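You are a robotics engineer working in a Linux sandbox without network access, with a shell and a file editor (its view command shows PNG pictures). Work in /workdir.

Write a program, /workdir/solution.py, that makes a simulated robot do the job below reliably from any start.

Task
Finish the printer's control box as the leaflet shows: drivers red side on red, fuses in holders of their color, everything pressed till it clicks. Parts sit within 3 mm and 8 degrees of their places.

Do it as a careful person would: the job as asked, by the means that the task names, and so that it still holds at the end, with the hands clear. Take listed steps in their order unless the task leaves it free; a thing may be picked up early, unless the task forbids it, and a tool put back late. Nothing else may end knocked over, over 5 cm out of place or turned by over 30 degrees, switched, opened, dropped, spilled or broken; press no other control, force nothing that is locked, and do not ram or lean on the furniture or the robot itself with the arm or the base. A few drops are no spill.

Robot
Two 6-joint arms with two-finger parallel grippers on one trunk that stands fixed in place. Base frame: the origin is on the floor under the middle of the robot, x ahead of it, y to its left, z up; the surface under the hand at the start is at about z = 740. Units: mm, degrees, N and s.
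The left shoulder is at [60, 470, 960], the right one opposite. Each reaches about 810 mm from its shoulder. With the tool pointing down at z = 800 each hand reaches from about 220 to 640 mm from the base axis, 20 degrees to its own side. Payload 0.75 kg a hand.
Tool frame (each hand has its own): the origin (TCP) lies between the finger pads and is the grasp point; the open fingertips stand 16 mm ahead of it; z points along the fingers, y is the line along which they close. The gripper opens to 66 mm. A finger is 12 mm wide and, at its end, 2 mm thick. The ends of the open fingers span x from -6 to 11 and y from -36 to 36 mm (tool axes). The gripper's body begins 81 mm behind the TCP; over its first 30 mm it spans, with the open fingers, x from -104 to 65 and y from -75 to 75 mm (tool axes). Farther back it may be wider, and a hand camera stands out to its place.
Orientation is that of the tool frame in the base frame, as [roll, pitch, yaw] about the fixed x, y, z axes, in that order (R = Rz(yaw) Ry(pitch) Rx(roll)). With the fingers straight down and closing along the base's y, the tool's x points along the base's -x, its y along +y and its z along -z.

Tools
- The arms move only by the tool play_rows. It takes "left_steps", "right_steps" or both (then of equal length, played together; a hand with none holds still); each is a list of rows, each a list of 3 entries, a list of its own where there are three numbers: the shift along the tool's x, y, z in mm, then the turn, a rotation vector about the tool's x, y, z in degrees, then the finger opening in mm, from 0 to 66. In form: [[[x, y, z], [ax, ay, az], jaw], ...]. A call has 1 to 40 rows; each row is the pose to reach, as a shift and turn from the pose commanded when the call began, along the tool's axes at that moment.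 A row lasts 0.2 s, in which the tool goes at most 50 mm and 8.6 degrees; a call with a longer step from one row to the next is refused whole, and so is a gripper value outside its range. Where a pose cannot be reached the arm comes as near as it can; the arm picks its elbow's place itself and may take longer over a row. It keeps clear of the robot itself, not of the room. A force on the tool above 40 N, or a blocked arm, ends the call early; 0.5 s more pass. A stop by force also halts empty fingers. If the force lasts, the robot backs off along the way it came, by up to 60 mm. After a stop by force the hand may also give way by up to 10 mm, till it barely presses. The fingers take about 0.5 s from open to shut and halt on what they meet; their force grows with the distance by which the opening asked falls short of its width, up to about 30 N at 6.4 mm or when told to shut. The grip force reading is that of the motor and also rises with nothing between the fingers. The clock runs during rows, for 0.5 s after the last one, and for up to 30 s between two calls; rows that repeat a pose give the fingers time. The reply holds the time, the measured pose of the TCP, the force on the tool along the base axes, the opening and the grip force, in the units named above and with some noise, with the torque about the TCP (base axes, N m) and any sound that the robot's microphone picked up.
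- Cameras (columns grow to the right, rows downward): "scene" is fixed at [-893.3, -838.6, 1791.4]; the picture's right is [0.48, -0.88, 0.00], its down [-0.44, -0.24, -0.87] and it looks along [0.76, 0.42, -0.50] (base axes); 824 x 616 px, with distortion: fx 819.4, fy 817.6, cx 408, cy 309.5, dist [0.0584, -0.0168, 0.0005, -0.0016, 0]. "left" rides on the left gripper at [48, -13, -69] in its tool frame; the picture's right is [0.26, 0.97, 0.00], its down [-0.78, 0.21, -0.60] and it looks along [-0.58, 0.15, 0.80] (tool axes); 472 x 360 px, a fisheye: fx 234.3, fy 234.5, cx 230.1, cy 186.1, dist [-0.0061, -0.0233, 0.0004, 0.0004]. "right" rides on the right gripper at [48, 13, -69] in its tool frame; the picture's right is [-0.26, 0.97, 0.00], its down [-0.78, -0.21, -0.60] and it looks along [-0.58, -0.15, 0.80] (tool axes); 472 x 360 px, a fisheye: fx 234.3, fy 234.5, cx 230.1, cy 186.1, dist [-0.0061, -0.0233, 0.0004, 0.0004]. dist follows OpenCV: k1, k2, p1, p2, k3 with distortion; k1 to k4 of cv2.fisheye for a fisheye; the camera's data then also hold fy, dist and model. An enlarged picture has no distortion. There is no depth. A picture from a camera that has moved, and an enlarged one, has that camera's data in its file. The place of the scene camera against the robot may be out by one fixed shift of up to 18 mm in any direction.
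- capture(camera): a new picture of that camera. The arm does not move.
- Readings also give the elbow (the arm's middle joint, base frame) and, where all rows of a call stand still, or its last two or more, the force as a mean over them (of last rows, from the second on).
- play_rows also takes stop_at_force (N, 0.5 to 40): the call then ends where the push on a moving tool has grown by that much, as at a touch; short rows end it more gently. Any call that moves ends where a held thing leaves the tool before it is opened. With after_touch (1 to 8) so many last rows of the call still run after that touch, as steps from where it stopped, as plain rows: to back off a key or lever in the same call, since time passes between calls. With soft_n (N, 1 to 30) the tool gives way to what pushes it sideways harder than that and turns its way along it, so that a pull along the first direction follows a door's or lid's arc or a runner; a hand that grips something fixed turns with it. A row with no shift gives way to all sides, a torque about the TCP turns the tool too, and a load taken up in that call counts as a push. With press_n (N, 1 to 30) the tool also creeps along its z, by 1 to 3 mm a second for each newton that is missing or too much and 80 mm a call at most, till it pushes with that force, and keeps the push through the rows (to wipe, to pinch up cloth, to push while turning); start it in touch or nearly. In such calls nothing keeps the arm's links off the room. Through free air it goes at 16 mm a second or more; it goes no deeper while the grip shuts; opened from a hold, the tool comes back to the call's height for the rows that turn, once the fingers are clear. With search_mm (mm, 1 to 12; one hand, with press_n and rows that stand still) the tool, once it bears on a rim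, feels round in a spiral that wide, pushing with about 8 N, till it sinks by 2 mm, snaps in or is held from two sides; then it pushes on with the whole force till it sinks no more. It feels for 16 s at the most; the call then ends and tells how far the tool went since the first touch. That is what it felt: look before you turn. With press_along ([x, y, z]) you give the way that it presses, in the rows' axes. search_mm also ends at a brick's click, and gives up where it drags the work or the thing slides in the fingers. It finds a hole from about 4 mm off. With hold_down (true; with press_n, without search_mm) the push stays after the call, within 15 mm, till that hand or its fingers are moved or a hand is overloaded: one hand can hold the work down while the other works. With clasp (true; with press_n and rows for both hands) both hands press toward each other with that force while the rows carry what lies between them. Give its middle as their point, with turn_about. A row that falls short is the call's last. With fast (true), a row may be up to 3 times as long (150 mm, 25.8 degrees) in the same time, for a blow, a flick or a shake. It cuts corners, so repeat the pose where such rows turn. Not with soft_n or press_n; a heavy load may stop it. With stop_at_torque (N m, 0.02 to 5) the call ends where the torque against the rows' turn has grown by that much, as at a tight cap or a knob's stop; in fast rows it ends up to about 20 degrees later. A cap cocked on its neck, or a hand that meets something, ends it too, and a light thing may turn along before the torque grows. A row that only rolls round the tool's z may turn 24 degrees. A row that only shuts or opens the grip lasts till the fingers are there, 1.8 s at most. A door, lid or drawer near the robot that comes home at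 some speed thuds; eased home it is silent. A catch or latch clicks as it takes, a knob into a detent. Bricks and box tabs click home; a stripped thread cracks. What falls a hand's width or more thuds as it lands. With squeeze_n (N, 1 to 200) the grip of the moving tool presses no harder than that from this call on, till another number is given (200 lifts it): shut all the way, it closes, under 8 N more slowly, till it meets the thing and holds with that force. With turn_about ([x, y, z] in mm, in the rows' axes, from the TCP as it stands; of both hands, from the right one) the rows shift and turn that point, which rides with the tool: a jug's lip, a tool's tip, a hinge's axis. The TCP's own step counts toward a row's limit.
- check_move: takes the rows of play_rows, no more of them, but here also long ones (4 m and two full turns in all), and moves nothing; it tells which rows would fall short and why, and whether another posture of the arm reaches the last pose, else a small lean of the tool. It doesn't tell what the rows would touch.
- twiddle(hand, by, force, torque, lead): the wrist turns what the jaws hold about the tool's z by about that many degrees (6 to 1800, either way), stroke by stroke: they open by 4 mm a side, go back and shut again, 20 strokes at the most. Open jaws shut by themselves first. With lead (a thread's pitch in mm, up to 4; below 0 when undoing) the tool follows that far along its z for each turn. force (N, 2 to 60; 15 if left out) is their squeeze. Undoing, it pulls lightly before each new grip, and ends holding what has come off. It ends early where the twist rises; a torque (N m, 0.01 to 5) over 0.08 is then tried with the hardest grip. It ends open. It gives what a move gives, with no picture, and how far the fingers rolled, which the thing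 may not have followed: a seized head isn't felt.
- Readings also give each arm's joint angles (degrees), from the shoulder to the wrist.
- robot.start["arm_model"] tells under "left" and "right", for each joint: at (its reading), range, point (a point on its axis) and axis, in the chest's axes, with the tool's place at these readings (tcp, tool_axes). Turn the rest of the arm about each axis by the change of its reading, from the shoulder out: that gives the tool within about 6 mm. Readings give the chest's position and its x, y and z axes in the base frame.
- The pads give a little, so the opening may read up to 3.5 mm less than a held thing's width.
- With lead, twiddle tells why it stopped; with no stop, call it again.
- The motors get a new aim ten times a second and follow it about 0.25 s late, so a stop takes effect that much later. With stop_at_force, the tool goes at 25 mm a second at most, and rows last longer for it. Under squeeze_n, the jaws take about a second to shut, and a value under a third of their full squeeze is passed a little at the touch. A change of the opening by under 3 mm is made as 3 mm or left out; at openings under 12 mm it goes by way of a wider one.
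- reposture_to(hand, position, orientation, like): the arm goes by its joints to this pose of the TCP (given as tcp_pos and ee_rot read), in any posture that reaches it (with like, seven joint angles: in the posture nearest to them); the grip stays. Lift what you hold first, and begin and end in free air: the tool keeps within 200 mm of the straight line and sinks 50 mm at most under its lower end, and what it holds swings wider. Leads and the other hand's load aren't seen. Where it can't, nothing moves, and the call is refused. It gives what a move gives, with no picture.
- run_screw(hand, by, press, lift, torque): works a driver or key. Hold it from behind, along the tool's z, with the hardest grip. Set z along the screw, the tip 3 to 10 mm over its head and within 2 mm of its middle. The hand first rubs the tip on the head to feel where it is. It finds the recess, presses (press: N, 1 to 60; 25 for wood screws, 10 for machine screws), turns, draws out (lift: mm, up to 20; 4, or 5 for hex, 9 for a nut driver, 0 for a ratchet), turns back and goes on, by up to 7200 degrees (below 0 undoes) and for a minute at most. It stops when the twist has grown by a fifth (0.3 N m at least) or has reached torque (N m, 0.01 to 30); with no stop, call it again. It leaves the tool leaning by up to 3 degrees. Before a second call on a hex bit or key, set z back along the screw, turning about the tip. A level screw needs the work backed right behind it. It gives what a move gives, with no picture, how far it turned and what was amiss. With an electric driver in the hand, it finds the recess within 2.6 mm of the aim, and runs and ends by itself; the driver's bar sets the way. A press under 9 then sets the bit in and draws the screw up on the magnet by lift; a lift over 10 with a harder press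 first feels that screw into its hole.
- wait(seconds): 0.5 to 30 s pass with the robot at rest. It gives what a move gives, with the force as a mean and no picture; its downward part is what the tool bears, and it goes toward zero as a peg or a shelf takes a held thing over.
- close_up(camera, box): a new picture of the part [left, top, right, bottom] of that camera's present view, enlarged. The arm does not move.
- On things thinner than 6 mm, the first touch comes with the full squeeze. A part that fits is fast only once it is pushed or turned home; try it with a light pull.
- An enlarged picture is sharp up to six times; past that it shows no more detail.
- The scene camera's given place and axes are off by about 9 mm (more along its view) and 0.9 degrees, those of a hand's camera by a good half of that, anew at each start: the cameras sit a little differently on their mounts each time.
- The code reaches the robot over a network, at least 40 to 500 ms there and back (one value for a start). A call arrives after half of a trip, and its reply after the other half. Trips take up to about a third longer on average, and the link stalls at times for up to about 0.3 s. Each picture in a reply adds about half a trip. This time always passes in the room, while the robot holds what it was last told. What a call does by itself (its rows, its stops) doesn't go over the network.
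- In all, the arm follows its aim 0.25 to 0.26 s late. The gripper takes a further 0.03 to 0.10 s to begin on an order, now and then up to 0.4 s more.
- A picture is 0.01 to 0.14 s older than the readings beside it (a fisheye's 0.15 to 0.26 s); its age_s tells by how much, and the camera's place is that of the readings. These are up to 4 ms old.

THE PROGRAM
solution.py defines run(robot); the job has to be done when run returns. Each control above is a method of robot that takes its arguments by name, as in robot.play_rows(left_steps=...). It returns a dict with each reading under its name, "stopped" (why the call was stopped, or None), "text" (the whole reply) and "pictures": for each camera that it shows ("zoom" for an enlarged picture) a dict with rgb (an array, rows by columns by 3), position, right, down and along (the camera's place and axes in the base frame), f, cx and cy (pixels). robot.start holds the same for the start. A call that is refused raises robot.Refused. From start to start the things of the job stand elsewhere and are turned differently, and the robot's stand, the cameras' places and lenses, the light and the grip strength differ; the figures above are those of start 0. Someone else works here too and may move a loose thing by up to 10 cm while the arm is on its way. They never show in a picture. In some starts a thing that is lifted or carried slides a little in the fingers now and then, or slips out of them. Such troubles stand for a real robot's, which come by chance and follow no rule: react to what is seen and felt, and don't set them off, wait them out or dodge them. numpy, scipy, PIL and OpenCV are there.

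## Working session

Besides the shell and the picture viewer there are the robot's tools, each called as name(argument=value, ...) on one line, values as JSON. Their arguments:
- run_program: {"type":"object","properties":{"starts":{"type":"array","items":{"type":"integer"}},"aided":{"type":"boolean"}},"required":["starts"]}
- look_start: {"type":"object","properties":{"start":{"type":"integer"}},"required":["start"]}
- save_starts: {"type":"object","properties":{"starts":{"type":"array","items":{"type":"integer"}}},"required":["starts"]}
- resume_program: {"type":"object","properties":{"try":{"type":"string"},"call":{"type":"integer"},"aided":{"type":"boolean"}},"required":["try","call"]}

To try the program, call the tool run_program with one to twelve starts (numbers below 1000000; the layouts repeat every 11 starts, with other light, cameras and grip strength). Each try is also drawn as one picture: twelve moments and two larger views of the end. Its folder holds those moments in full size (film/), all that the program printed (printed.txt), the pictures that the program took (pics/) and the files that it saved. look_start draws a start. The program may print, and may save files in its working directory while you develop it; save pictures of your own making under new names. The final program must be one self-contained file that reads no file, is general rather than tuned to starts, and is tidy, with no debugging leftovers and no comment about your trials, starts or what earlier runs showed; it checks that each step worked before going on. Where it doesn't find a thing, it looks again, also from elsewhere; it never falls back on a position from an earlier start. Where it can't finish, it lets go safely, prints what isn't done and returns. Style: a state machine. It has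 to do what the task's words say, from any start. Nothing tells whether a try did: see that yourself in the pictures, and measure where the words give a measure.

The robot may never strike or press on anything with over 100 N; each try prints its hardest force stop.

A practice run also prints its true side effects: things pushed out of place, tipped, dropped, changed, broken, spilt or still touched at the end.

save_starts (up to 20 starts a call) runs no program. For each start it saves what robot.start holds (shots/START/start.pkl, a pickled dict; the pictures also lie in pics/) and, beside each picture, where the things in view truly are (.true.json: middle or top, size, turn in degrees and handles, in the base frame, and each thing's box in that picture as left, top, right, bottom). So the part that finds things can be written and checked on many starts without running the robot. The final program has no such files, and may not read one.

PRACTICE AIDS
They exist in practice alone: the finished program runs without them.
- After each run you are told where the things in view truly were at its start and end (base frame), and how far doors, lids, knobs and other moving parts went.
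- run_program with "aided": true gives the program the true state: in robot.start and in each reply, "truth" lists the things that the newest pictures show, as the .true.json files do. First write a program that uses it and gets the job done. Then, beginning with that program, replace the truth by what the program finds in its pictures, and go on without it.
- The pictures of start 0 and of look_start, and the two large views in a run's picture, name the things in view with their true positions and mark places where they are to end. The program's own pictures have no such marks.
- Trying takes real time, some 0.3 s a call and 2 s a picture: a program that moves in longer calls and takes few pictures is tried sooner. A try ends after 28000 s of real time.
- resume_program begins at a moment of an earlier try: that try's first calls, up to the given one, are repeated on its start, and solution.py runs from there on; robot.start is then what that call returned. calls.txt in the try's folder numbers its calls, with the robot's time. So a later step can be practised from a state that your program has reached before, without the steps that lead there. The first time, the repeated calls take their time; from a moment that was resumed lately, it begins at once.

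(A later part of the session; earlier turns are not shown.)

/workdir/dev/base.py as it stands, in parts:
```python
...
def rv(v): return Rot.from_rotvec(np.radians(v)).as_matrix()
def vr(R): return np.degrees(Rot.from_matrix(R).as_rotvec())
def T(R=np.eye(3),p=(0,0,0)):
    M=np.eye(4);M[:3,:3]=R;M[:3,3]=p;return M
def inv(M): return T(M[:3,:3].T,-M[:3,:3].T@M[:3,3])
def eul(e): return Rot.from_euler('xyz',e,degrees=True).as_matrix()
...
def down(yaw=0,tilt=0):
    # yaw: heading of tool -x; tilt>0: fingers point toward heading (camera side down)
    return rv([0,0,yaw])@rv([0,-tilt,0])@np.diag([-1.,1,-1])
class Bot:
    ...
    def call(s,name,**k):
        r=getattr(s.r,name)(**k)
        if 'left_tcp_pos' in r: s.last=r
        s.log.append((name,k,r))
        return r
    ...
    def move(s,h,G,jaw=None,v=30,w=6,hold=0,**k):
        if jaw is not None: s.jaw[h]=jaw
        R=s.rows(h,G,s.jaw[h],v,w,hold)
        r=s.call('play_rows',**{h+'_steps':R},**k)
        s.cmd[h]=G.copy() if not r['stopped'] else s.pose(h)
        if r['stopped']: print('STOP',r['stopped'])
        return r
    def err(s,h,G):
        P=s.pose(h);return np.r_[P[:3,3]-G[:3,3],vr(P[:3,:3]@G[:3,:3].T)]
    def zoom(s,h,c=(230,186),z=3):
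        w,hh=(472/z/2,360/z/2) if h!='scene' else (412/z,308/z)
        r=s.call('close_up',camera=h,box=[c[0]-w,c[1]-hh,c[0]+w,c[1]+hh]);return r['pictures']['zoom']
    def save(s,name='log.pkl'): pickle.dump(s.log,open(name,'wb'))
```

View /tmp/m.png

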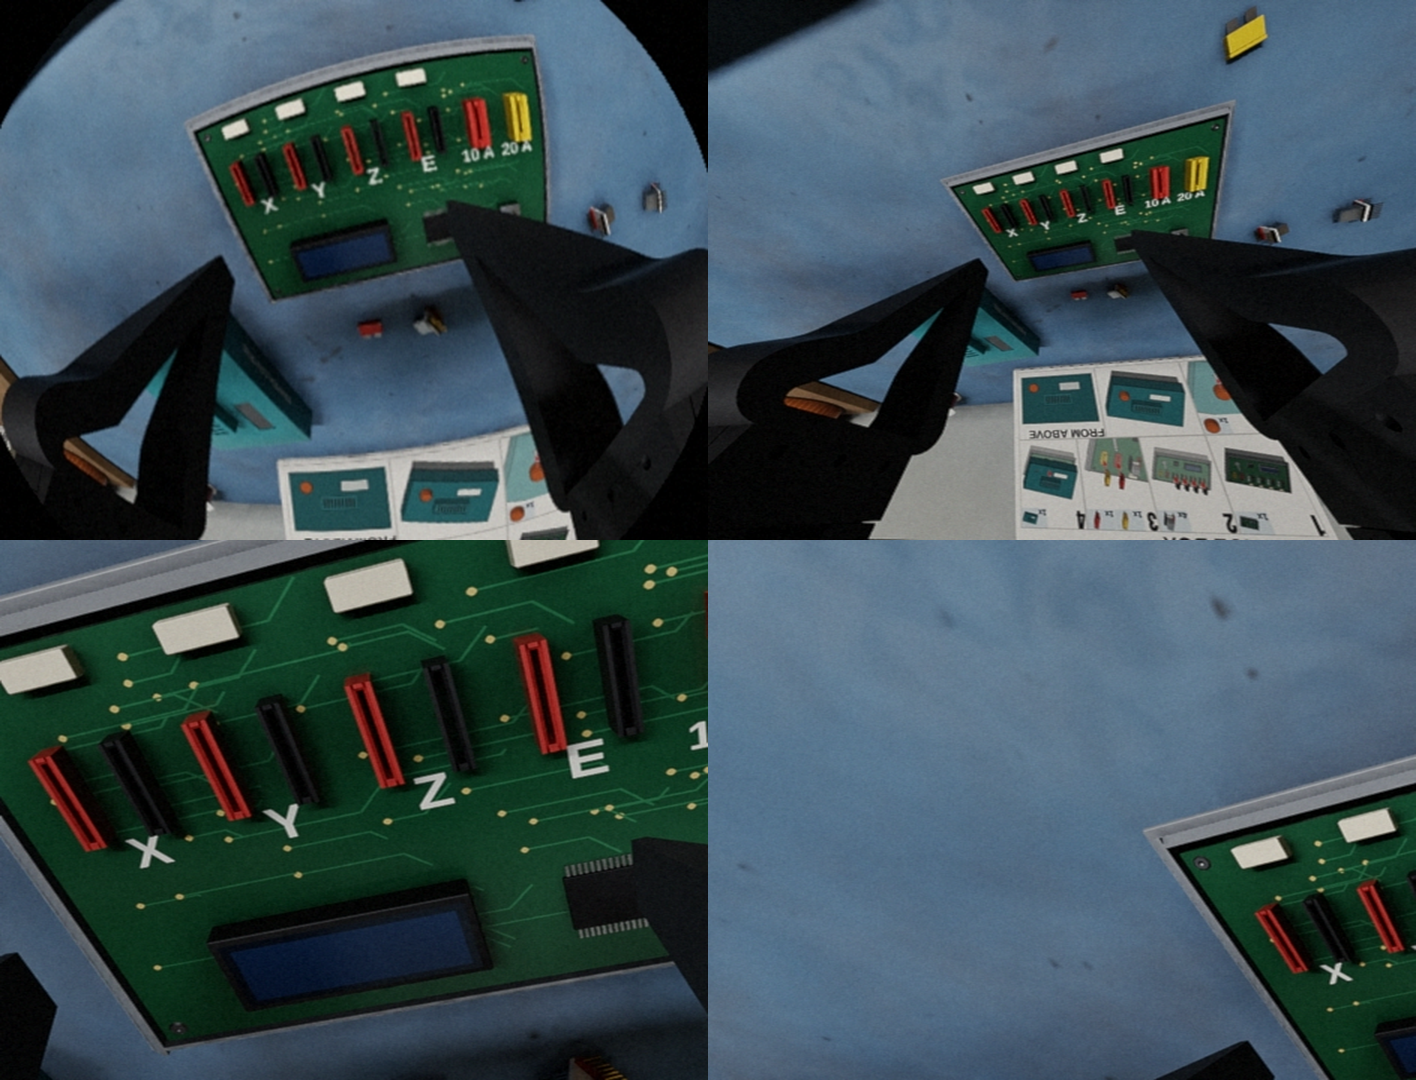

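```bash
cd /workdir; cat > dev/kin.py <<'E'
from base import *
class Kin:
    def __init__(s,start,h):
        m=start['arm_model'][h];J=[0,1,3,4,5,6]
        c=np.array(start['chest position'],float)
        s.at=np.array(m['at'])[J];s.rng=np.array(m['range'])[J]
        s.pt=np.array(m['point'])[J]+[0,0,960];s.ax=np.array(m['axis'])[J];s.ax/=np.linalg.norm(s.ax,axis=1)[:,None]
        R=np.array(m['tool_axes']).T;U,_,V=np.linalg.svd(R)
        s.M=T(U@V,np.array(m['tcp'])+[0,0,960])
    def fk(s,q,jac=False):
        A=np.eye(4);ax=[];pt=[]
        for i in range(6):
            ax.append(A[:3,:3]@s.ax[i]);pt.append(A[:3,:3]@s.pt[i]+A[:3,3])
            R=rv(s.ax[i]*(q[i]-s.at[i]));A=A@T(R,s.pt[i]-R@s.pt[i])
        P=A@s.M
        if not jac: return P
        ax=np.array(ax);pt=np.array(pt)
        return P,np.r_[np.cross(ax,P[:3,3]-pt).T*np.pi/180,ax.T]
    def ik(s,G,q):
        q=np.array(q,float)
        for i in range(30):
            P,J=s.fk(q,True);e=np.r_[G[:3,3]-P[:3,3],vr(G[:3,:3]@P[:3,:3].T)]
            if np.abs(e).max()<1e-3: break
            d=np.linalg.solve(J.T@J+1e-4*np.eye(6),J.T@e);q+=d*min(1,20/np.abs(d).max())
        return q
def jq(r,h): return np.array(r[h+'_joint angles'])[[0,1,3,4,5,6]]
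def pose(r,h): return T(eul(r[h+'_ee_rot']),r[h+'_tcp_pos'])
E
cat > /tmp/a.py <<'E'
import sys;sys.path.insert(0,'/workdir/dev')
from kin import *
import matplotlib
E
python3 /tmp/a.py; cat > /tmp/a.py <<'E'
import sys;sys.path.insert(0,'/workdir/dev')
from kin import *
st=pickle.load(open('/workdir/shots/1/start.pkl','rb'))
L=pickle.load(open('/workdir/runs/004_start1/log.pkl','rb'))
K=Kin(st,'right');h='right'
print(K.fk(np.zeros(6)+[0,0,90,0,0,0]))
C=pose(st,h)
for n,k,r in L:
    if n=='play_rows' and 'right_steps' in k:
        p,a,j=k['right_steps'][-1];C=C@T(rv(a),p)
        q=jq(r,h);qm=K.ik(pose(r,h),q);qc=K.ik(C,q)
        print(C[:3,3],qc[[0,1,2,4]],qm-qc,(q-qm)[[0,1,2,4]])
E
python3 /tmp/a.py; pip list 2>/dev/null | head -40
```

```text
[[   0.     -0.      1.    619.29]
 [   0.      1.      0.   -469.97]
 [  -1.      0.      0.   1260.09]
 [   0.      0.      0.      1.  ]]
[380. -50. 880.] [52.69 39.61 64.55 75.86] [ 0.36 -0.32 -0.03 -0.08  0.29  0.08] [-0.05 -0.09  0.08 -0.05]
[381. -50. 880.] [52.6  39.75 64.3  75.98] [ 0.39 -0.37  0.32 -0.1  -0.15  0.12] [ 0.01  0.02 -0.11  0.07]
[382. -50. 880.] [52.52 39.89 64.05 76.09] [ 0.43 -0.42  0.37 -0.1  -0.15  0.26] [ 0.05  0.03 -0.11  0.06]
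[383. -50. 880.] [52.43 40.03 63.79 76.2 ] [ 0.37 -0.38  0.21 -0.1  -0.02  0.3 ] [-0.    0.06  0.    0.02]
[384. -50. 880.] [52.34 40.17 63.54 76.32] [ 0.45 -0.33  0.26 -0.16 -0.04  0.28] [ 0.01 -0.03  0.01 -0.08]
[385. -50. 880.] [52.26 40.31 63.28 76.43] [ 0.4  -0.31  0.13 -0.16  0.06  0.23] [ 0.05 -0.    0.09  0.01]
[386. -50. 880.] [52.17 40.45 63.02 76.55] [ 0.43 -0.45  0.38 -0.16 -0.06  0.37] [-0.   -0.   -0.11  0.01]
[387. -50. 880.] [52.09 40.59 62.76 76.67] [ 0.48 -0.54  0.53 -0.16 -0.11  0.42] [ 0.03  0.05 -0.09  0.05]
[388. -50. 880.] [52.   40.74 62.5  76.79] [ 0.38 -0.52  0.51 -0.16 -0.12  0.31] [ 0.02  0.08 -0.11  0.03]
[387. -50. 880.] [52.09 40.59 62.76 76.67] [ 0.29 -0.34  0.19 -0.16  0.03  0.23] [ 0.02  0.04 -0.05  0.  ]
[386. -50. 880.] [52.17 40.45 63.02 76.55] [ 0.2  -0.18 -0.09 -0.16  0.14  0.13] [ 0.03  0.03 -0.03  0.01]
[385. -50. 880.] [52.26 40.31 63.28 76.43] [ 0.08 -0.   -0.41 -0.1   0.21  0.  ] [ 0.06 -0.01  0.03 -0.04]
[384. -50. 880.] [52.34 40.17 63.54 76.32] [-0.    0.14 -0.66 -0.1   0.31 -0.08] [ 0.06 -0.01  0.02 -0.03]
[383. -50. 880.] [52.43 40.03 63.79 76.2 ] [-0.07  0.34 -0.57 -0.14  0.24 -0.13] [ 0.04 -0.07  0.07 -0.14]
[382. -50. 880.] [52.52 39.89 64.05 76.09] [-0.15  0.35 -0.3  -0.14 -0.03 -0.21] [ 0.03  0.06 -0.04  0.04]
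[381. -50. 880.] [52.6  39.75 64.3  75.98] [-0.15  0.51 -0.55 -0.14  0.06 -0.21] [-0.05  0.04 -0.05  0.07]
[380. -50. 880.] [52.69 39.61 64.55 75.86] [-0.2   0.64 -0.39 -0.11  0.05 -0.27] [ 0.01  0.05 -0.05  0.08]
[379. -50. 880.] [52.77 39.48 64.8  75.75] [-0.27  0.76 -0.62 -0.11  0.15 -0.35] [-0.    0.06 -0.08  0.09]
[378. -50. 880.] [52.86 39.34 65.04 75.64] [-0.22  0.94 -0.52 -0.15  0.1  -0.28] [-0.04  0.02 -0.02 -0.04]
[377. -50. 880.] [52.95 39.21 65.29 75.53] [-0.24  1.08 -0.4  -0.11  0.12 -0.31] [-0.01  0.01  0.11 -0.05]
[376. -50. 880.] [53.03 39.07 65.53 75.42] [-0.16  1.11 -0.49 -0.11  0.18 -0.23] [ 0.02  0.02  0.05 -0.  ]
[377. -50. 880.] [52.95 39.21 65.29 75.53] [-0.07  0.93 -0.19 -0.11  0.06 -0.14] [ 0.02 -0.04  0.    0.01]
[378. -50. 880.] [52.86 39.34 65.04 75.64] [ 0.05  0.8   0.   -0.17  0.07 -0.01] [-0.01 -0.04  0.05 -0.11]
[379. -50. 880.] [52.77 39.48 64.8  75.75] [ 0.11  0.6   0.3  -0.11 -0.1   0.03] [ 0.02  0.03 -0.   -0.05]
[380. -50. 880.] [52.69 39.61 64.55 75.86] [ 0.2   0.41  0.16 -0.15 -0.05  0.14] [ 0.01  0.07 -0.11  0.09]
[380. -49. 880.] [52.75 39.79 64.22 76.01] [ 0.13  0.27  0.26 -0.09 -0.09  0.05] [ 0.02  0.03  0.02 -0.02]
[380. -48. 880.] [52.82 39.98 63.89 76.16] [ 0.05  0.09  0.44 -0.09 -0.1  -0.03] [ 0.03  0.03 -0.03 -0.06]
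[380. -47. 880.] [52.88 40.16 63.56 76.31] [ 0.02 -0.11  0.32 -0.12 -0.05 -0.05] [-0.    0.05  0.03  0.04]
[380. -46. 880.] [52.95 40.34 63.22 76.46] [-0.07 -0.3   0.58 -0.06 -0.2  -0.15] [ 0.02  0.05 -0.    0.04]
[380. -45. 880.] [53.01 40.53 62.88 76.61] [-0.14 -0.31  0.23 -0.08  0.02 -0.22] [ 0.02 -0.02 -0.01 -0.03]
[380. -44. 880.] [53.08 40.71 62.54 76.77] [-0.18 -0.4   0.43 -0.08 -0.09 -0.26] [ 0.   -0.02  0.03  0.03]
[380. -43. 880.] [53.14 40.9  62.2  76.92] [-0.22 -0.28  0.2  -0.08  0.02 -0.3 ] [-0.02 -0.02  0.1  -0.04]
[380. -42. 880.] [53.21 41.09 61.86 77.08] [-0.19 -0.28  0.06 -0.08  0.16 -0.28] [-0.01 -0.01  0.09 -0.04]
[380. -43. 880.] [53.14 40.9  62.2  76.92] [-0.09 -0.12 -0.23 -0.16  0.23 -0.16] [-0.05  0.02  0.03  0.05]
[380. -44. 880.] [53.08 40.71 62.54 76.77] [-0.05  0.09 -0.6  -0.1   0.31 -0.13] [-0.03 -0.01 -0.04  0.03]
[380. -45. 880.] [53.01 40.53 62.88 76.61] [ 0.02  0.29 -0.5  -0.08  0.14 -0.06] [-0.04 -0.02  0.01  0.05]
[380. -46. 880.] [52.95 40.34 63.22 76.46] [ 0.1   0.5  -0.6  -0.12  0.26  0.03] [-0.05 -0.04  0.08 -0.12]
[380. -47. 880.] [52.88 40.16 63.56 76.31] [ 0.17  0.66 -0.86 -0.12  0.35  0.1 ] [-0.06 -0.02 -0.   -0.06]
[380. -48. 880.] [52.82 39.98 63.89 76.16] [ 0.23  0.8  -0.75 -0.1   0.25  0.16] [-0.05  0.03 -0.04 -0.01]
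[380. -49. 880.] [52.75 39.79 64.22 76.01] [ 0.29  0.96 -0.67 -0.15  0.23  0.22] [-0.04  0.04 -0.05  0.06]
[380. -50. 880.] [52.69 39.61 64.55 75.86] [ 0.35  1.12 -0.53 -0.13  0.06  0.28] [-0.03  0.06 -0.02  0.07]
[380. -51. 880.] [52.62 39.43 64.87 75.72] [ 0.27  1.23 -0.46 -0.11  0.03  0.19] [ 0.01  0.04 -0.02  0.06]
[380. -52. 880.] [52.56 39.26 65.2  75.57] [ 0.33  1.38 -0.76 -0.11  0.19  0.25] [ 0.02  0.07 -0.03  0.04]
[380. -53. 880.] [52.49 39.08 65.52 75.43] [ 0.34  1.32 -0.59 -0.11  0.07  0.27] [-0.03  0.01 -0.03  0.1 ]
[380. -54. 880.] [52.42 38.9  65.84 75.28] [ 0.31  1.18 -0.59 -0.11  0.21  0.23] [-0.03  0.02 -0.05  0.  ]
[380. -53. 880.] [52.49 39.08 65.52 75.43] [ 0.23  0.98 -0.25 -0.11  0.07  0.16] [-0.02 -0.05  0.03  0.  ]
[380. -52. 880.] [52.56 39.26 65.2  75.57] [ 0.15  0.79  0.07 -0.11 -0.06  0.08] [-0.01 -0.04  0.03 -0.01]
[380. -51. 880.] [52.62 39.43 64.87 75.72] [ 0.11  0.56  0.36 -0.11 -0.13  0.04] [-0.03  0.   -0.04  0.01]
[380. -50. 880.] [52.69 39.61 64.55 75.86] [ 0.05  0.36  0.33 -0.13 -0.04 -0.02] [-0.03  0.03  0.02 -0.03]
[380. -50. 881.] [52.69 39.56 64.45 76.01] [ 0.02  0.42  0.38 -0.05 -0.08 -0.07] [-0.01  0.02  0.06 -0.03]
[380. -50. 882.] [52.69 39.5  64.36 76.16] [ 0.04  0.44  0.48 -0.11 -0.13 -0.04] [-0.03  0.06 -0.04  0.06]
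[380. -50. 883.] [52.69 39.44 64.26 76.32] [ 0.04  0.57  0.41 -0.11 -0.18 -0.03] [-0.03 -0.01  0.12 -0.04]
[380. -50. 884.] [52.69 39.39 64.17 76.47] [ 0.02  0.55  0.23 -0.05 -0.06 -0.07] [-0.01  0.06  0.   -0.01]
[380. -50. 885.] [52.69 39.33 64.07 76.62] [ 0.04  0.56  0.32 -0.11 -0.09 -0.04] [-0.03  0.   -0.09  0.07]
[380. -50. 886.] [52.69 39.28 63.97 76.77] [ 0.03  0.64  0.31 -0.11 -0.16 -0.05] [-0.02 -0.02  0.02 -0.02]
[380. -50. 887.] [52.69 39.23 63.87 76.92] [ 0.03  0.69  0.34 -0.09 -0.08 -0.05] [-0.02 -0.01 -0.01 -0.04]
[380. -50. 888.] [52.69 39.17 63.77 77.08] [ 0.06  0.74 -0.05 -0.11  0.12 -0.02] [-0.05 -0.01 -0.02  0.  ]
[380. -50. 887.] [52.69 39.23 63.87 76.92] [ 0.06  0.72 -0.26 -0.11  0.34 -0.02] [-0.05 -0.05  0.09 -0.07]
[380. -50. 886.] [52.69 39.28 63.97 76.77] [ 0.06  0.65 -0.35 -0.13  0.36 -0.01] [-0.05 -0.03  0.07 -0.03]
[380. -50. 885.] [52.69 39.33 64.07 76.62] [ 0.04  0.54 -0.37 -0.09  0.27 -0.04] [-0.03  0.03 -0.    0.01]
[380. -50. 884.] [52.69 39.39 64.17 76.47] [ 0.06  0.49 -0.43 -0.12  0.1  -0.01] [-0.05  0.02 -0.04  0.03]
[380. -50. 883.] [52.69 39.44 64.26 76.32] [ 0.06  0.44 -0.52 -0.12  0.24 -0.01] [-0.05  0.02 -0.05  0.04]
[380. -50. 882.] [52.69 39.5  64.36 76.16] [ 0.07  0.38 -0.62 -0.14  0.25  0.  ] [-0.06  0.02 -0.04 -0.02]
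[380. -50. 881.] [52.69 39.56 64.45 76.01] [ 0.03  0.38 -0.72 -0.08  0.27 -0.06] [-0.01 -0.04  0.16 -0.09]
[380. -50. 880.] [52.69 39.61 64.55 75.86] [ 0.    0.27 -0.69 -0.02  0.28 -0.09] [ 0.01  0.02  0.04 -0.04]
[380. -50. 879.] [52.69 39.67 64.64 75.71] [ 0.01  0.22 -0.77 -0.04  0.27 -0.08] [0.   0.01 0.03 0.01]
[380. -50. 878.] [52.69 39.73 64.73 75.56] [ 0.04  0.16 -0.62 -0.04  0.18 -0.05] [-0.03  0.01  0.09 -0.05]
[380. -50. 877.] [52.69 39.79 64.82 75.41] [ 0.07  0.09 -0.67 -0.12  0.24 -0.01] [-0.05  0.02  0.05  0.04]
[380. -50. 876.] [52.69 39.85 64.91 75.26] [ 0.05  0.03 -0.53 -0.12  0.16 -0.02] [-0.04  0.02  0.01 -0.02]
[380. -50. 877.] [52.69 39.79 64.82 75.41] [ 0.05  0.12 -0.45 -0.1   0.13 -0.02] [-0.04 -0.    0.12 -0.04]
[380. -50. 878.] [52.69 39.73 64.73 75.56] [ 0.07  0.06 -0.16 -0.1  -0.11 -0.01] [-0.06  0.11 -0.08  0.05]
[380. -50. 879.] [52.69 39.67 64.64 75.71] [ 0.07  0.18 -0.14 -0.08 -0.09 -0.01] [-0.05  0.05  0.   -0.02]
[380. -50. 880.] [52.69 39.61 64.55 75.86] [ 0.06  0.22  0.03 -0.13 -0.09 -0.01] [-0.05  0.06 -0.07  0.13]Traceback (most recent call last):
  File "/tmp/a.py", line 3, in <module>
    import matplotlib
ModuleNotFoundError: No module named 'matplotlib'
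```

```bash
cd /workdir; cat >> dev/base.py <<'E'
def pix(pic,P):
    d=np.asarray(P,float)-pic['position'];v=np.stack([d@pic['right'],d@pic['down'],d@pic['along']],-1)
    if pic.get('model')=='fisheye':
        r=np.hypot(v[...,0],v[...,1]);th=np.arctan2(r,v[...,2]);k=pic['dist']
        td=th*(1+k[0]*th**2+k[1]*th**4+k[2]*th**6+k[3]*th**8);s=td/np.maximum(r,1e-9)
        return np.stack([pic['cx']+pic['f']*v[...,0]*s,pic['cy']+pic['fy']*v[...,1]*s],-1)
    return np.stack([pic['cx']+pic['f']*v[...,0]/v[...,2],pic['cy']+pic['f']*v[...,1]/v[...,2]],-1)
def camT(pic):
    R=np.stack([pic['right'],pic['down'],pic['along']],1);U,_,V=np.linalg.svd(R);return T(U@V,pic['position'])
def zoom_at(b,h,P,half):
    st=b.r.start;p=dict(st['pictures'][h])
    if h!='scene':
        C=b.pose(h)@inv(T(eul(st[h+'_ee_rot']),st[h+'_tcp_pos']))@camT(p)
        p.update(position=C[:3,3],right=C[:3,0],down=C[:3,1],along=C[:3,2])
    u=pix(p,P)
    r=b.call('close_up',camera=h,box=[u[0]-half,u[1]-half,u[0]+half,u[1]+half]);return r['pictures']['zoom']
E
cat > solution.py <<'E'
import sys; sys.path.insert(0,'/workdir/dev')
from base import *
def run(robot):
    b=Bot(robot)
    b.move('left',T(down(0),[300,300,1000]))
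    h='right'
    B=np.array([394,-30,780.])
    for yaw in [0,90,180,-90+20]:
        R=down(yaw)
        b.move(h,T(R,B+[0,0,110]+R[:,0]*-45))
        print(b.err(h,b.cmd[h]))
        zoom_at(b,h,B,125)
        zoom_at(b,h,B+[-25,-35,5],55)
        zoom_at(b,h,B+[-25,55,5],50)
        zoom_at(b,h,B+[30,55,15],55)
        if yaw==180: b.move(h,T(down(90),B+[0,0,120]));b.move(h,T(down(0),B+[0,0,120]))
    B=np.array([557,-237,780.])
    for yaw in [0,70,-70]:
        R=down(yaw)
        b.move(h,T(R,B+[0,0,130]+R[:,0]*-20))
        zoom_at(b,h,B,125)
        zoom_at(b,h,B+[0,0,10],55)
        if yaw==70:b.move(h,T(down(0),B+[0,0,140]))
    b.move(h,T(down(0),[350,-250,1000]))
    h='left'
    for B in [[464,196,747],[295,82,743],[536,97,749]]:
        for yaw in [30,-30,-100,-160]:
            R=down(yaw)
            b.move(h,T(R,np.array(B)+[0,0,100]))
            b.move(h,T(R,np.array(B)+[0,0,45]))
            print(b.err(h,b.cmd[h]))
            zoom_at(b,h,B,50)
            b.move(h,T(R,np.array(B)+[0,0,110]))
        b.move(h,T(down(-60),np.array(B)+[0,0,130]))
    b.move(h,T(down(0),[350,250,950]))
    for jaw in [66,40,20,10,0]:
        b.move(h,b.cmd[h],jaw=jaw,hold=4);print(b.last['left_grip_width'])
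        b.zoom(h,z=2 if jaw>30 else 4)
    b.save()
E
```

```text
(no output)
```

run_program(starts=[1], aided=true)

```text
start 1: the program crashed; ended at 4 s after 3 calls; force stops 0; side effects: none; picture: runs/005_start1/film.png
truly, at the start (base frame, mm): control box middle [394.0, -30.0, 784.0], turned 90.0 degrees; stepper driver middle [464.0, 196.0, 747.0], turned -76.0 degrees; stepper driver middle [473.0, 131.0, 747.0], turned 112.0 degrees; stepper driver middle [674.0, 122.0, 747.0], turned 80.0 degrees; stepper driver middle [533.0, -23.0, 747.0], turned -67.0 degrees; red fuse middle [533.0, -72.0, 743.0], turned -3.0 degrees; yellow fuse middle [295.0, 82.0, 743.0], turned -165.0 degrees; box cover middle [557.0, -237.0, 768.0], turned -174.0 degrees; menu knob middle [536.0, 97.0, 749.0], turned 33.0 degrees; fuse rack middle [647.0, 205.0, 746.0], turned -90.0 degrees
truly, at the end (base frame, mm): control box middle [394.0, -30.0, 784.0], turned 90.0 degrees; stepper driver middle [464.0, 196.0, 747.0], turned -76.0 degrees; stepper driver middle [473.0, 131.0, 747.0], turned 112.0 degrees; stepper driver middle [674.0, 122.0, 747.0], turned 80.0 degrees; stepper driver middle [533.0, -23.0, 747.0], turned -67.0 degrees; red fuse middle [533.0, -72.0, 743.0], turned -3.0 degrees; yellow fuse middle [295.0, 82.0, 743.0], turned -165.0 degrees; box cover middle [557.0, -237.0, 768.0], turned -174.0 degrees; menu knob middle [536.0, 97.0, 749.0], turned 33.0 degrees; fuse rack middle [647.0, 205.0, 746.0], turned -90.0 degrees; leaflet middle [868.0, -60.0, 873.0], turned -94.0 degrees
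[-2.1  2.1  1.2 -0.3  0.3  0.1]
Traceback (most recent call last):
  File "solution.py", line 12, in run
    zoom_at(b,h,B,125)
    ~~~~~~~^^^^^^^^^^^
  File "/workdir/dev/base.py", line 58, in zoom_at
    r=b.call('close_up',camera=h,box=[u[0]-half,u[1]-half,u[0]+half,u[1]+half]);return r['pictures']['zoom']
  File "/workdir/dev/base.py", line 21, in call
    r=getattr(s.r,name)(**k)
Refused: -76.51117336338368 is not a number from 0 to 360
```

```bash
cd /workdir; sed -i "s/r=b.call('close_up',camera=h,box=\[u\[0\]-half,u\[1\]-half,u\[0\]+half,u\[1\]+half\]);/H,W=p['rgb'].shape[:2];u=np.clip(u,half,[W-half,H-half]);r=b.call('close_up',camera=h,box=[float(x) for x in [u[0]-half,u[1]-half,u[0]+half,u[1]+half]]);/" dev/base.py
sed -i 's/R\[:,0\]\*-45/R[:,0]*35/; s/R\[:,0\]\*-20/R[:,0]*45/; s/np.array(B)+\[0,0,45\]/np.array(B)+[0,0,45]+R[:,0]*20/' solution.py
```

```text
(no output)
```

run_program(starts=[1], aided=true)

```text
start 1: the program ran to its end; ended at 150 s after 96 calls; force stops 0; side effects: none; picture: runs/006_start1/film.png
truly, at the start (base frame, mm): control box middle [394.0, -30.0, 784.0], turned 90.0 degrees; stepper driver middle [464.0, 196.0, 747.0], turned -76.0 degrees; stepper driver middle [473.0, 131.0, 747.0], turned 112.0 degrees; stepper driver middle [674.0, 122.0, 747.0], turned 80.0 degrees; stepper driver middle [533.0, -23.0, 747.0], turned -67.0 degrees; red fuse middle [533.0, -72.0, 743.0], turned -3.0 degrees; yellow fuse middle [295.0, 82.0, 743.0], turned -165.0 degrees; box cover middle [557.0, -237.0, 768.0], turned -174.0 degrees; menu knob middle [536.0, 97.0, 749.0], turned 33.0 degrees; fuse rack middle [647.0, 205.0, 746.0], turned -90.0 degrees
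truly, at the end (base frame, mm): control box middle [394.0, -30.0, 784.0], turned 90.0 degrees; stepper driver middle [464.0, 196.0, 747.0], turned -76.0 degrees; stepper driver middle [473.0, 131.0, 747.0], turned 112.0 degrees; stepper driver middle [674.0, 122.0, 747.0], turned 80.0 degrees; stepper driver middle [533.0, -23.0, 747.0], turned -67.0 degrees; red fuse middle [533.0, -72.0, 743.0], turned -3.0 degrees; yellow fuse middle [295.0, 82.0, 743.0], turned -165.0 degrees; box cover middle [557.0, -237.0, 768.0], turned -174.0 degrees; menu knob middle [536.0, 97.0, 749.0], turned 33.0 degrees; fuse rack middle [647.0, 205.0, 746.0], turned -90.0 degrees
[-0.1 -1.7  2.3 -0.3 -0.   0.1]
[-1.7  1.5 -7.6 -0.7  0.5 -0. ]
[-1.8  1.7  1.6  0.1 -0.1  0. ]
[ 1.57 -1.59  1.9  -0.06 -0.13  0.3 ]
[ 4.42 -0.8   6.1  -0.38 -0.34 -0.1 ]
[ 3.52 -2.8   6.3  -0.39 -0.47  0.3 ]
[ 1.83 -4.1   6.1  -0.42 -0.64  0.  ]
[-2.89 -0.04  2.5   0.18  0.38 -0.  ]
[ 5.12 -0.9   5.9  -0.28 -0.51 -0.  ]
[ 6.52 -2.    5.2  -0.57 -0.59  0.3 ]
[ 1.73 -3.8   6.1  -0.34 -0.75  0.1 ]
[-0.69 -4.54  8.1  -0.43 -0.58 -0.1 ]
[ -8.68   4.4  -11.7    0.59   1.    -3.11]
[ -9.88   2.6  -10.6    0.69   0.75  -2.8 ]
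[-10.67   0.   -12.6    0.61   1.    -3.  ]
[-20.99  -6.74  30.3   -0.13  -0.25  -3.2 ]
66.0
40.0
20.0
10.0
0.0
```

```bash
cd /workdir; cat > dev/mont.py <<'E'
import sys,glob
from PIL import Image,ImageDraw
# usage: mont.py run first count [cols] [size] [pattern]
run=glob.glob(f'/workdir/runs/{sys.argv[1]}*')[0]
pat=sys.argv[6] if len(sys.argv)>6 else '*_zoom.png'
f=sorted(glob.glob(run+'/pics/'+pat),key=lambda x:int(x.split('/')[-1].split('_')[0]))
if ',' in sys.argv[2]: f=[x for x in f if int(x.split('/')[-1].split('_')[0]) in [int(i) for i in sys.argv[2].split(',') if i]]
else: a=int(sys.argv[2]);f=f[a:a+int(sys.argv[3])]
c=int(sys.argv[4]) if len(sys.argv)>4 else 3;S=int(sys.argv[5]) if len(sys.argv)>5 else 472
M=Image.new('RGB',(c*S,S*((len(f)+c-1)//c)))
for i,x in enumerate(f):
    im=Image.open(x).convert('RGB');k=S/max(im.size);im=im.resize((int(im.size[0]*k),int(im.size[1]*k)),Image.LANCZOS)
    im=im.point(lambda v:255*(v/255)**0.75)
    ImageDraw.Draw(im).text((3,3),x.split('/')[-1],fill=(255,255,0));M.paste(im,((i%c)*S,(i//c)*S))
M.save('/tmp/m.png')
E
python3 dev/mont.py 006 0 8 4; cp /tmp/m.png /tmp/m1.png;  python3 dev/mont.py 006 22 12 4; cp /tmp/m.png /tmp/m2.png
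```

```text
(no output)
```

View /tmp/m1.png

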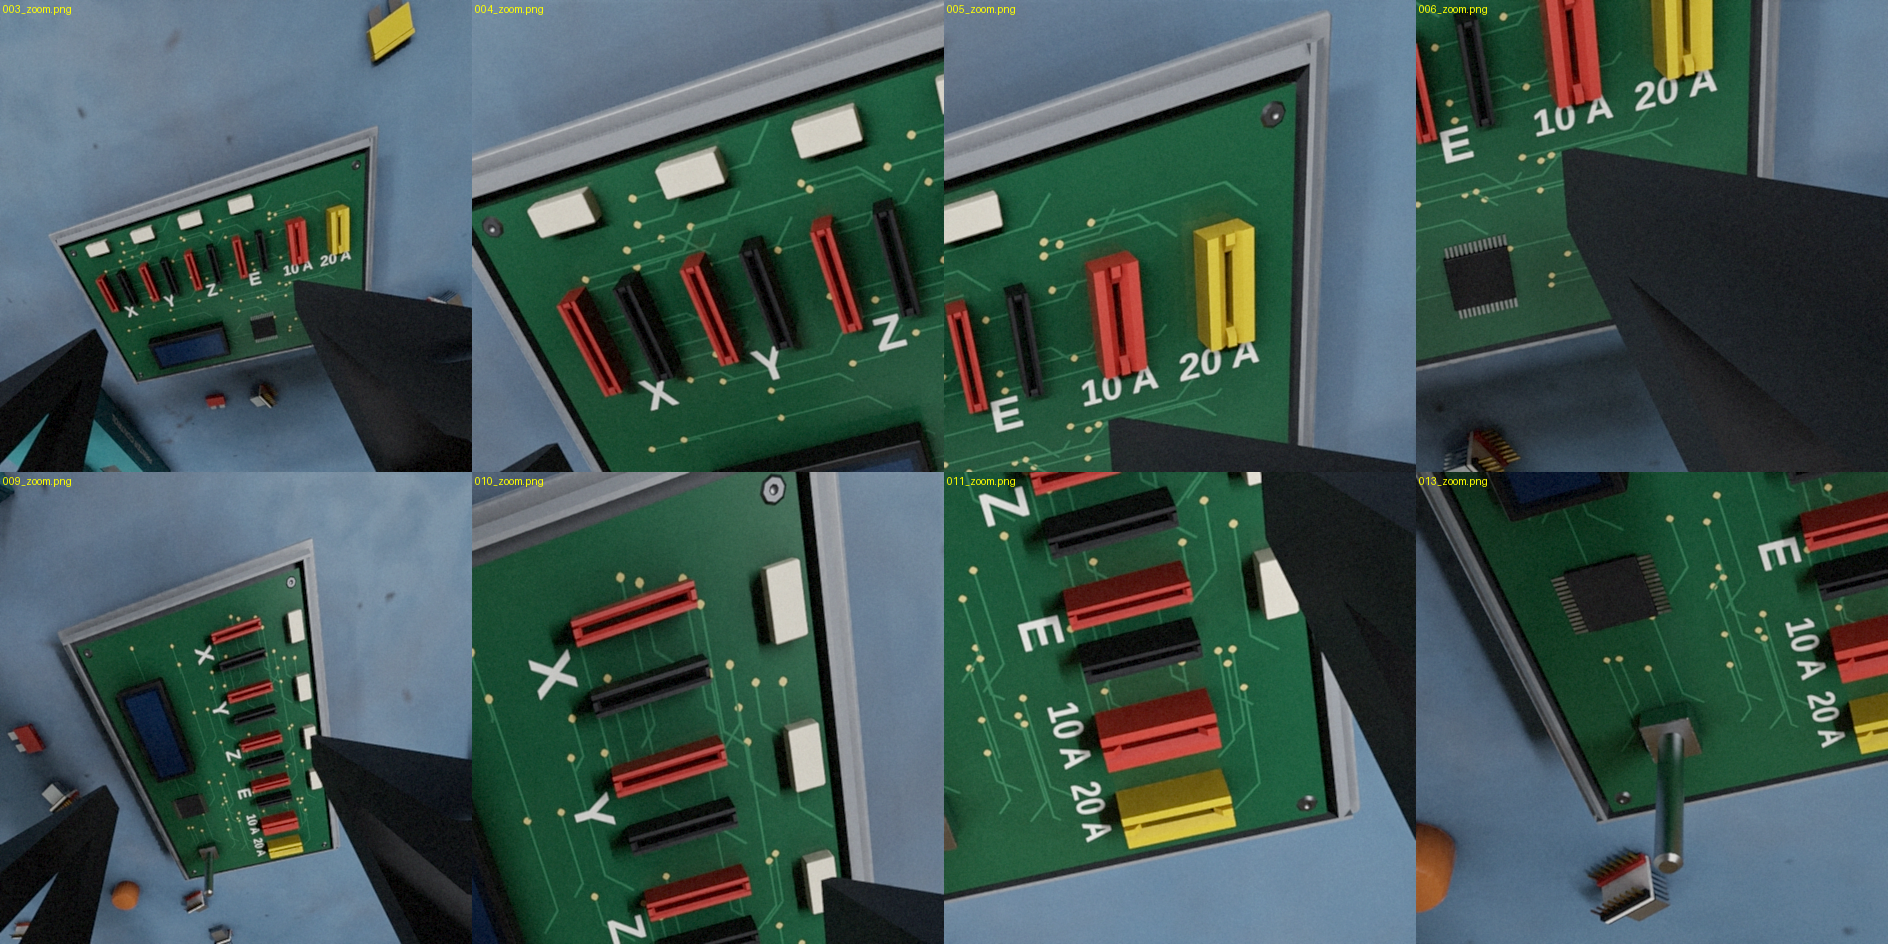

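View /tmp/m2.png

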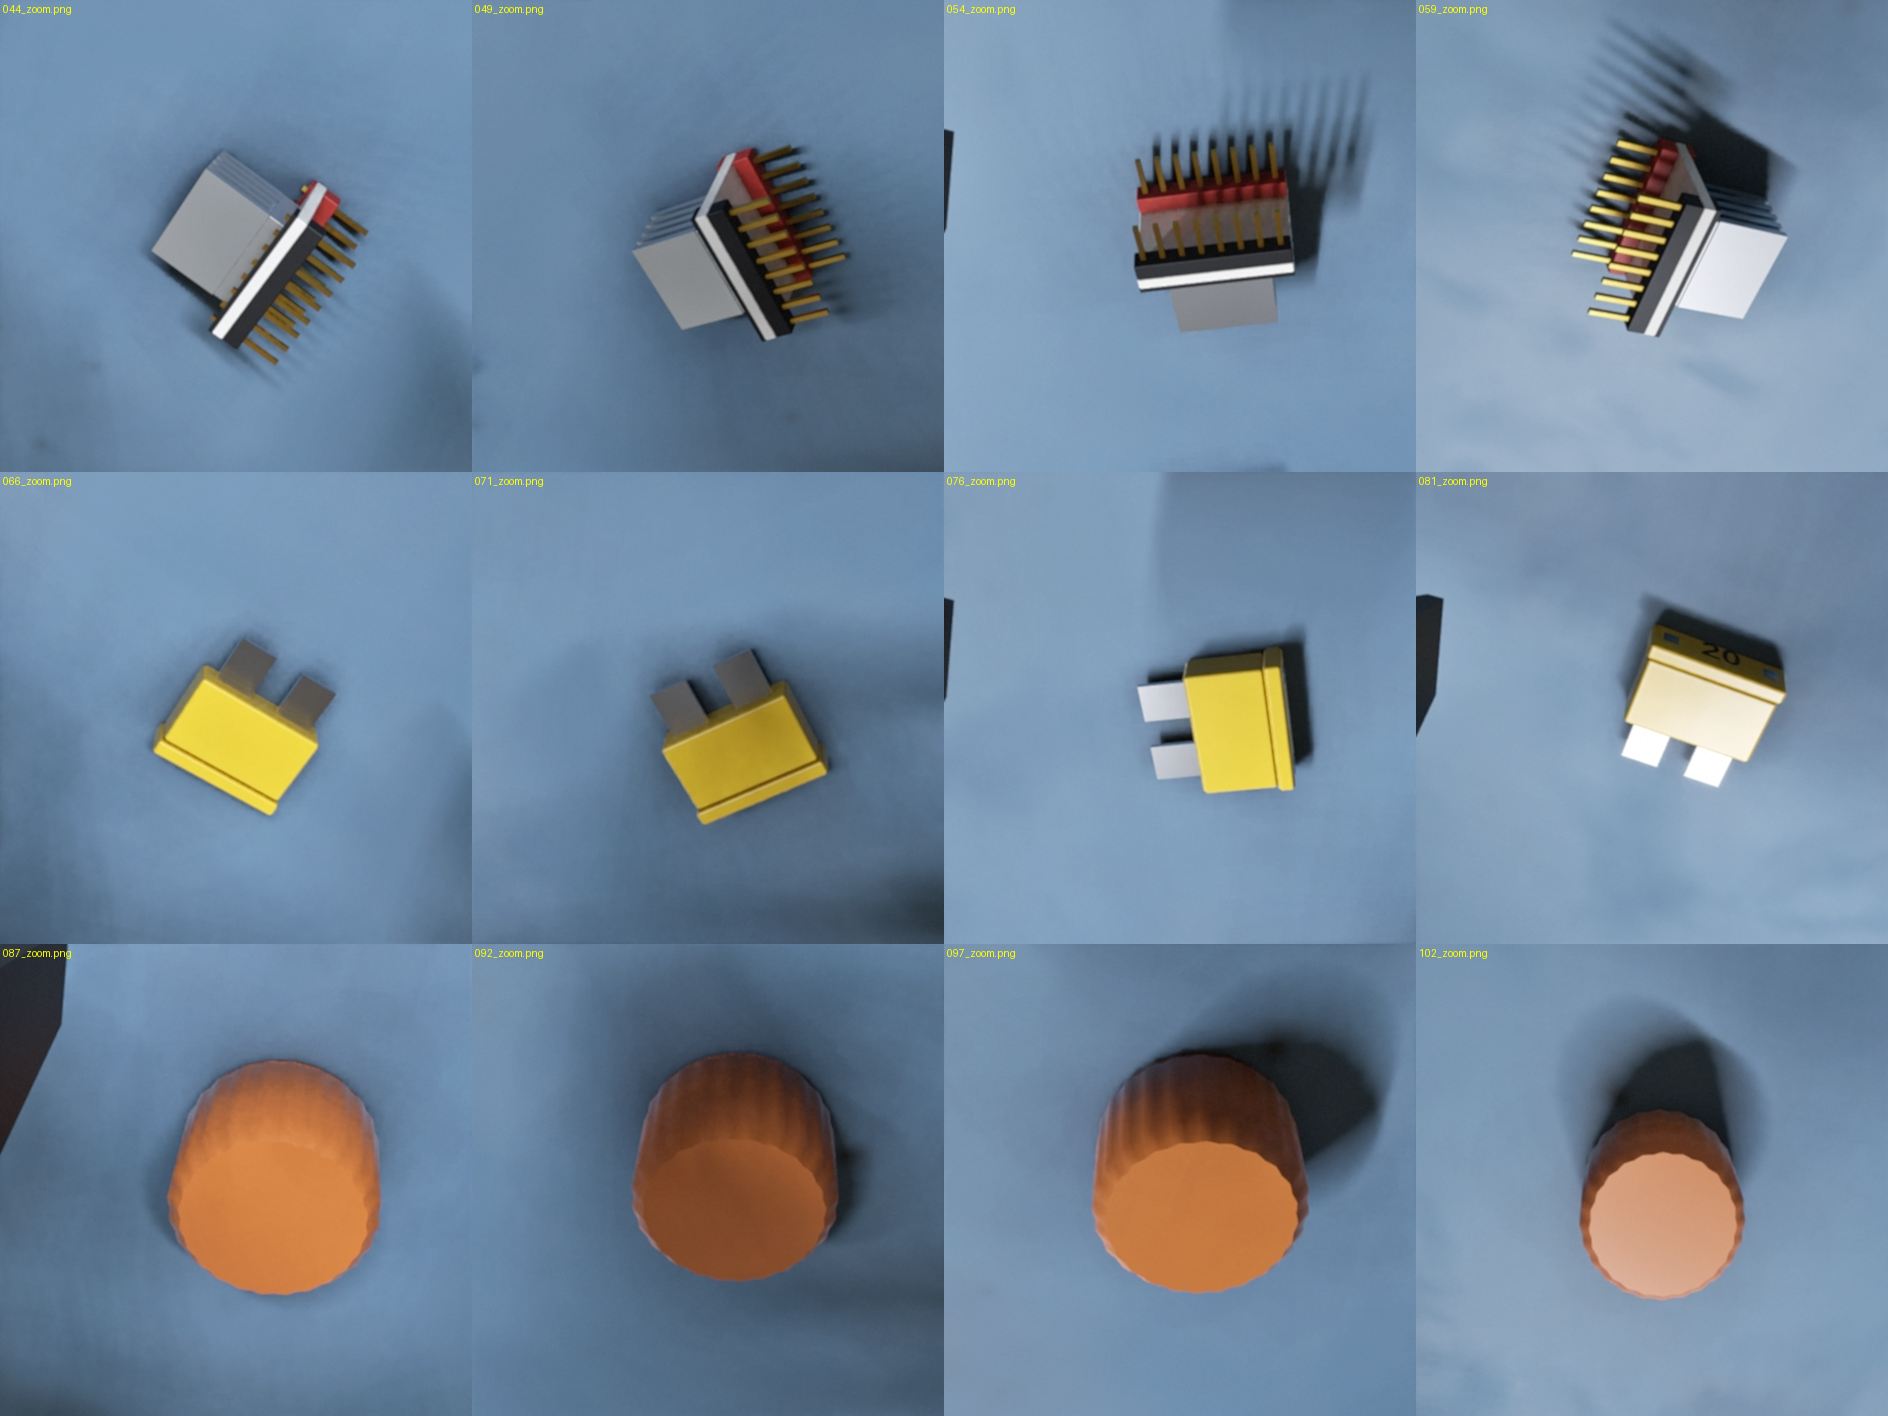

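```bash
cd /workdir; python3 dev/mont.py 006 16 4 4; cp /tmp/m.png /tmp/m1.png;  python3 dev/mont.py 006 34 5 5 380; python3 -c "
from PIL import Image
a=Image.open('/tmp/m1.png');b=Image.open('/tmp/m.png');M=Image.new('RGB',(1900,852));M.paste(a,(0,0));M.paste(b,(0,472));M.save('/tmp/m.png')"
```

```text
(no output)
```

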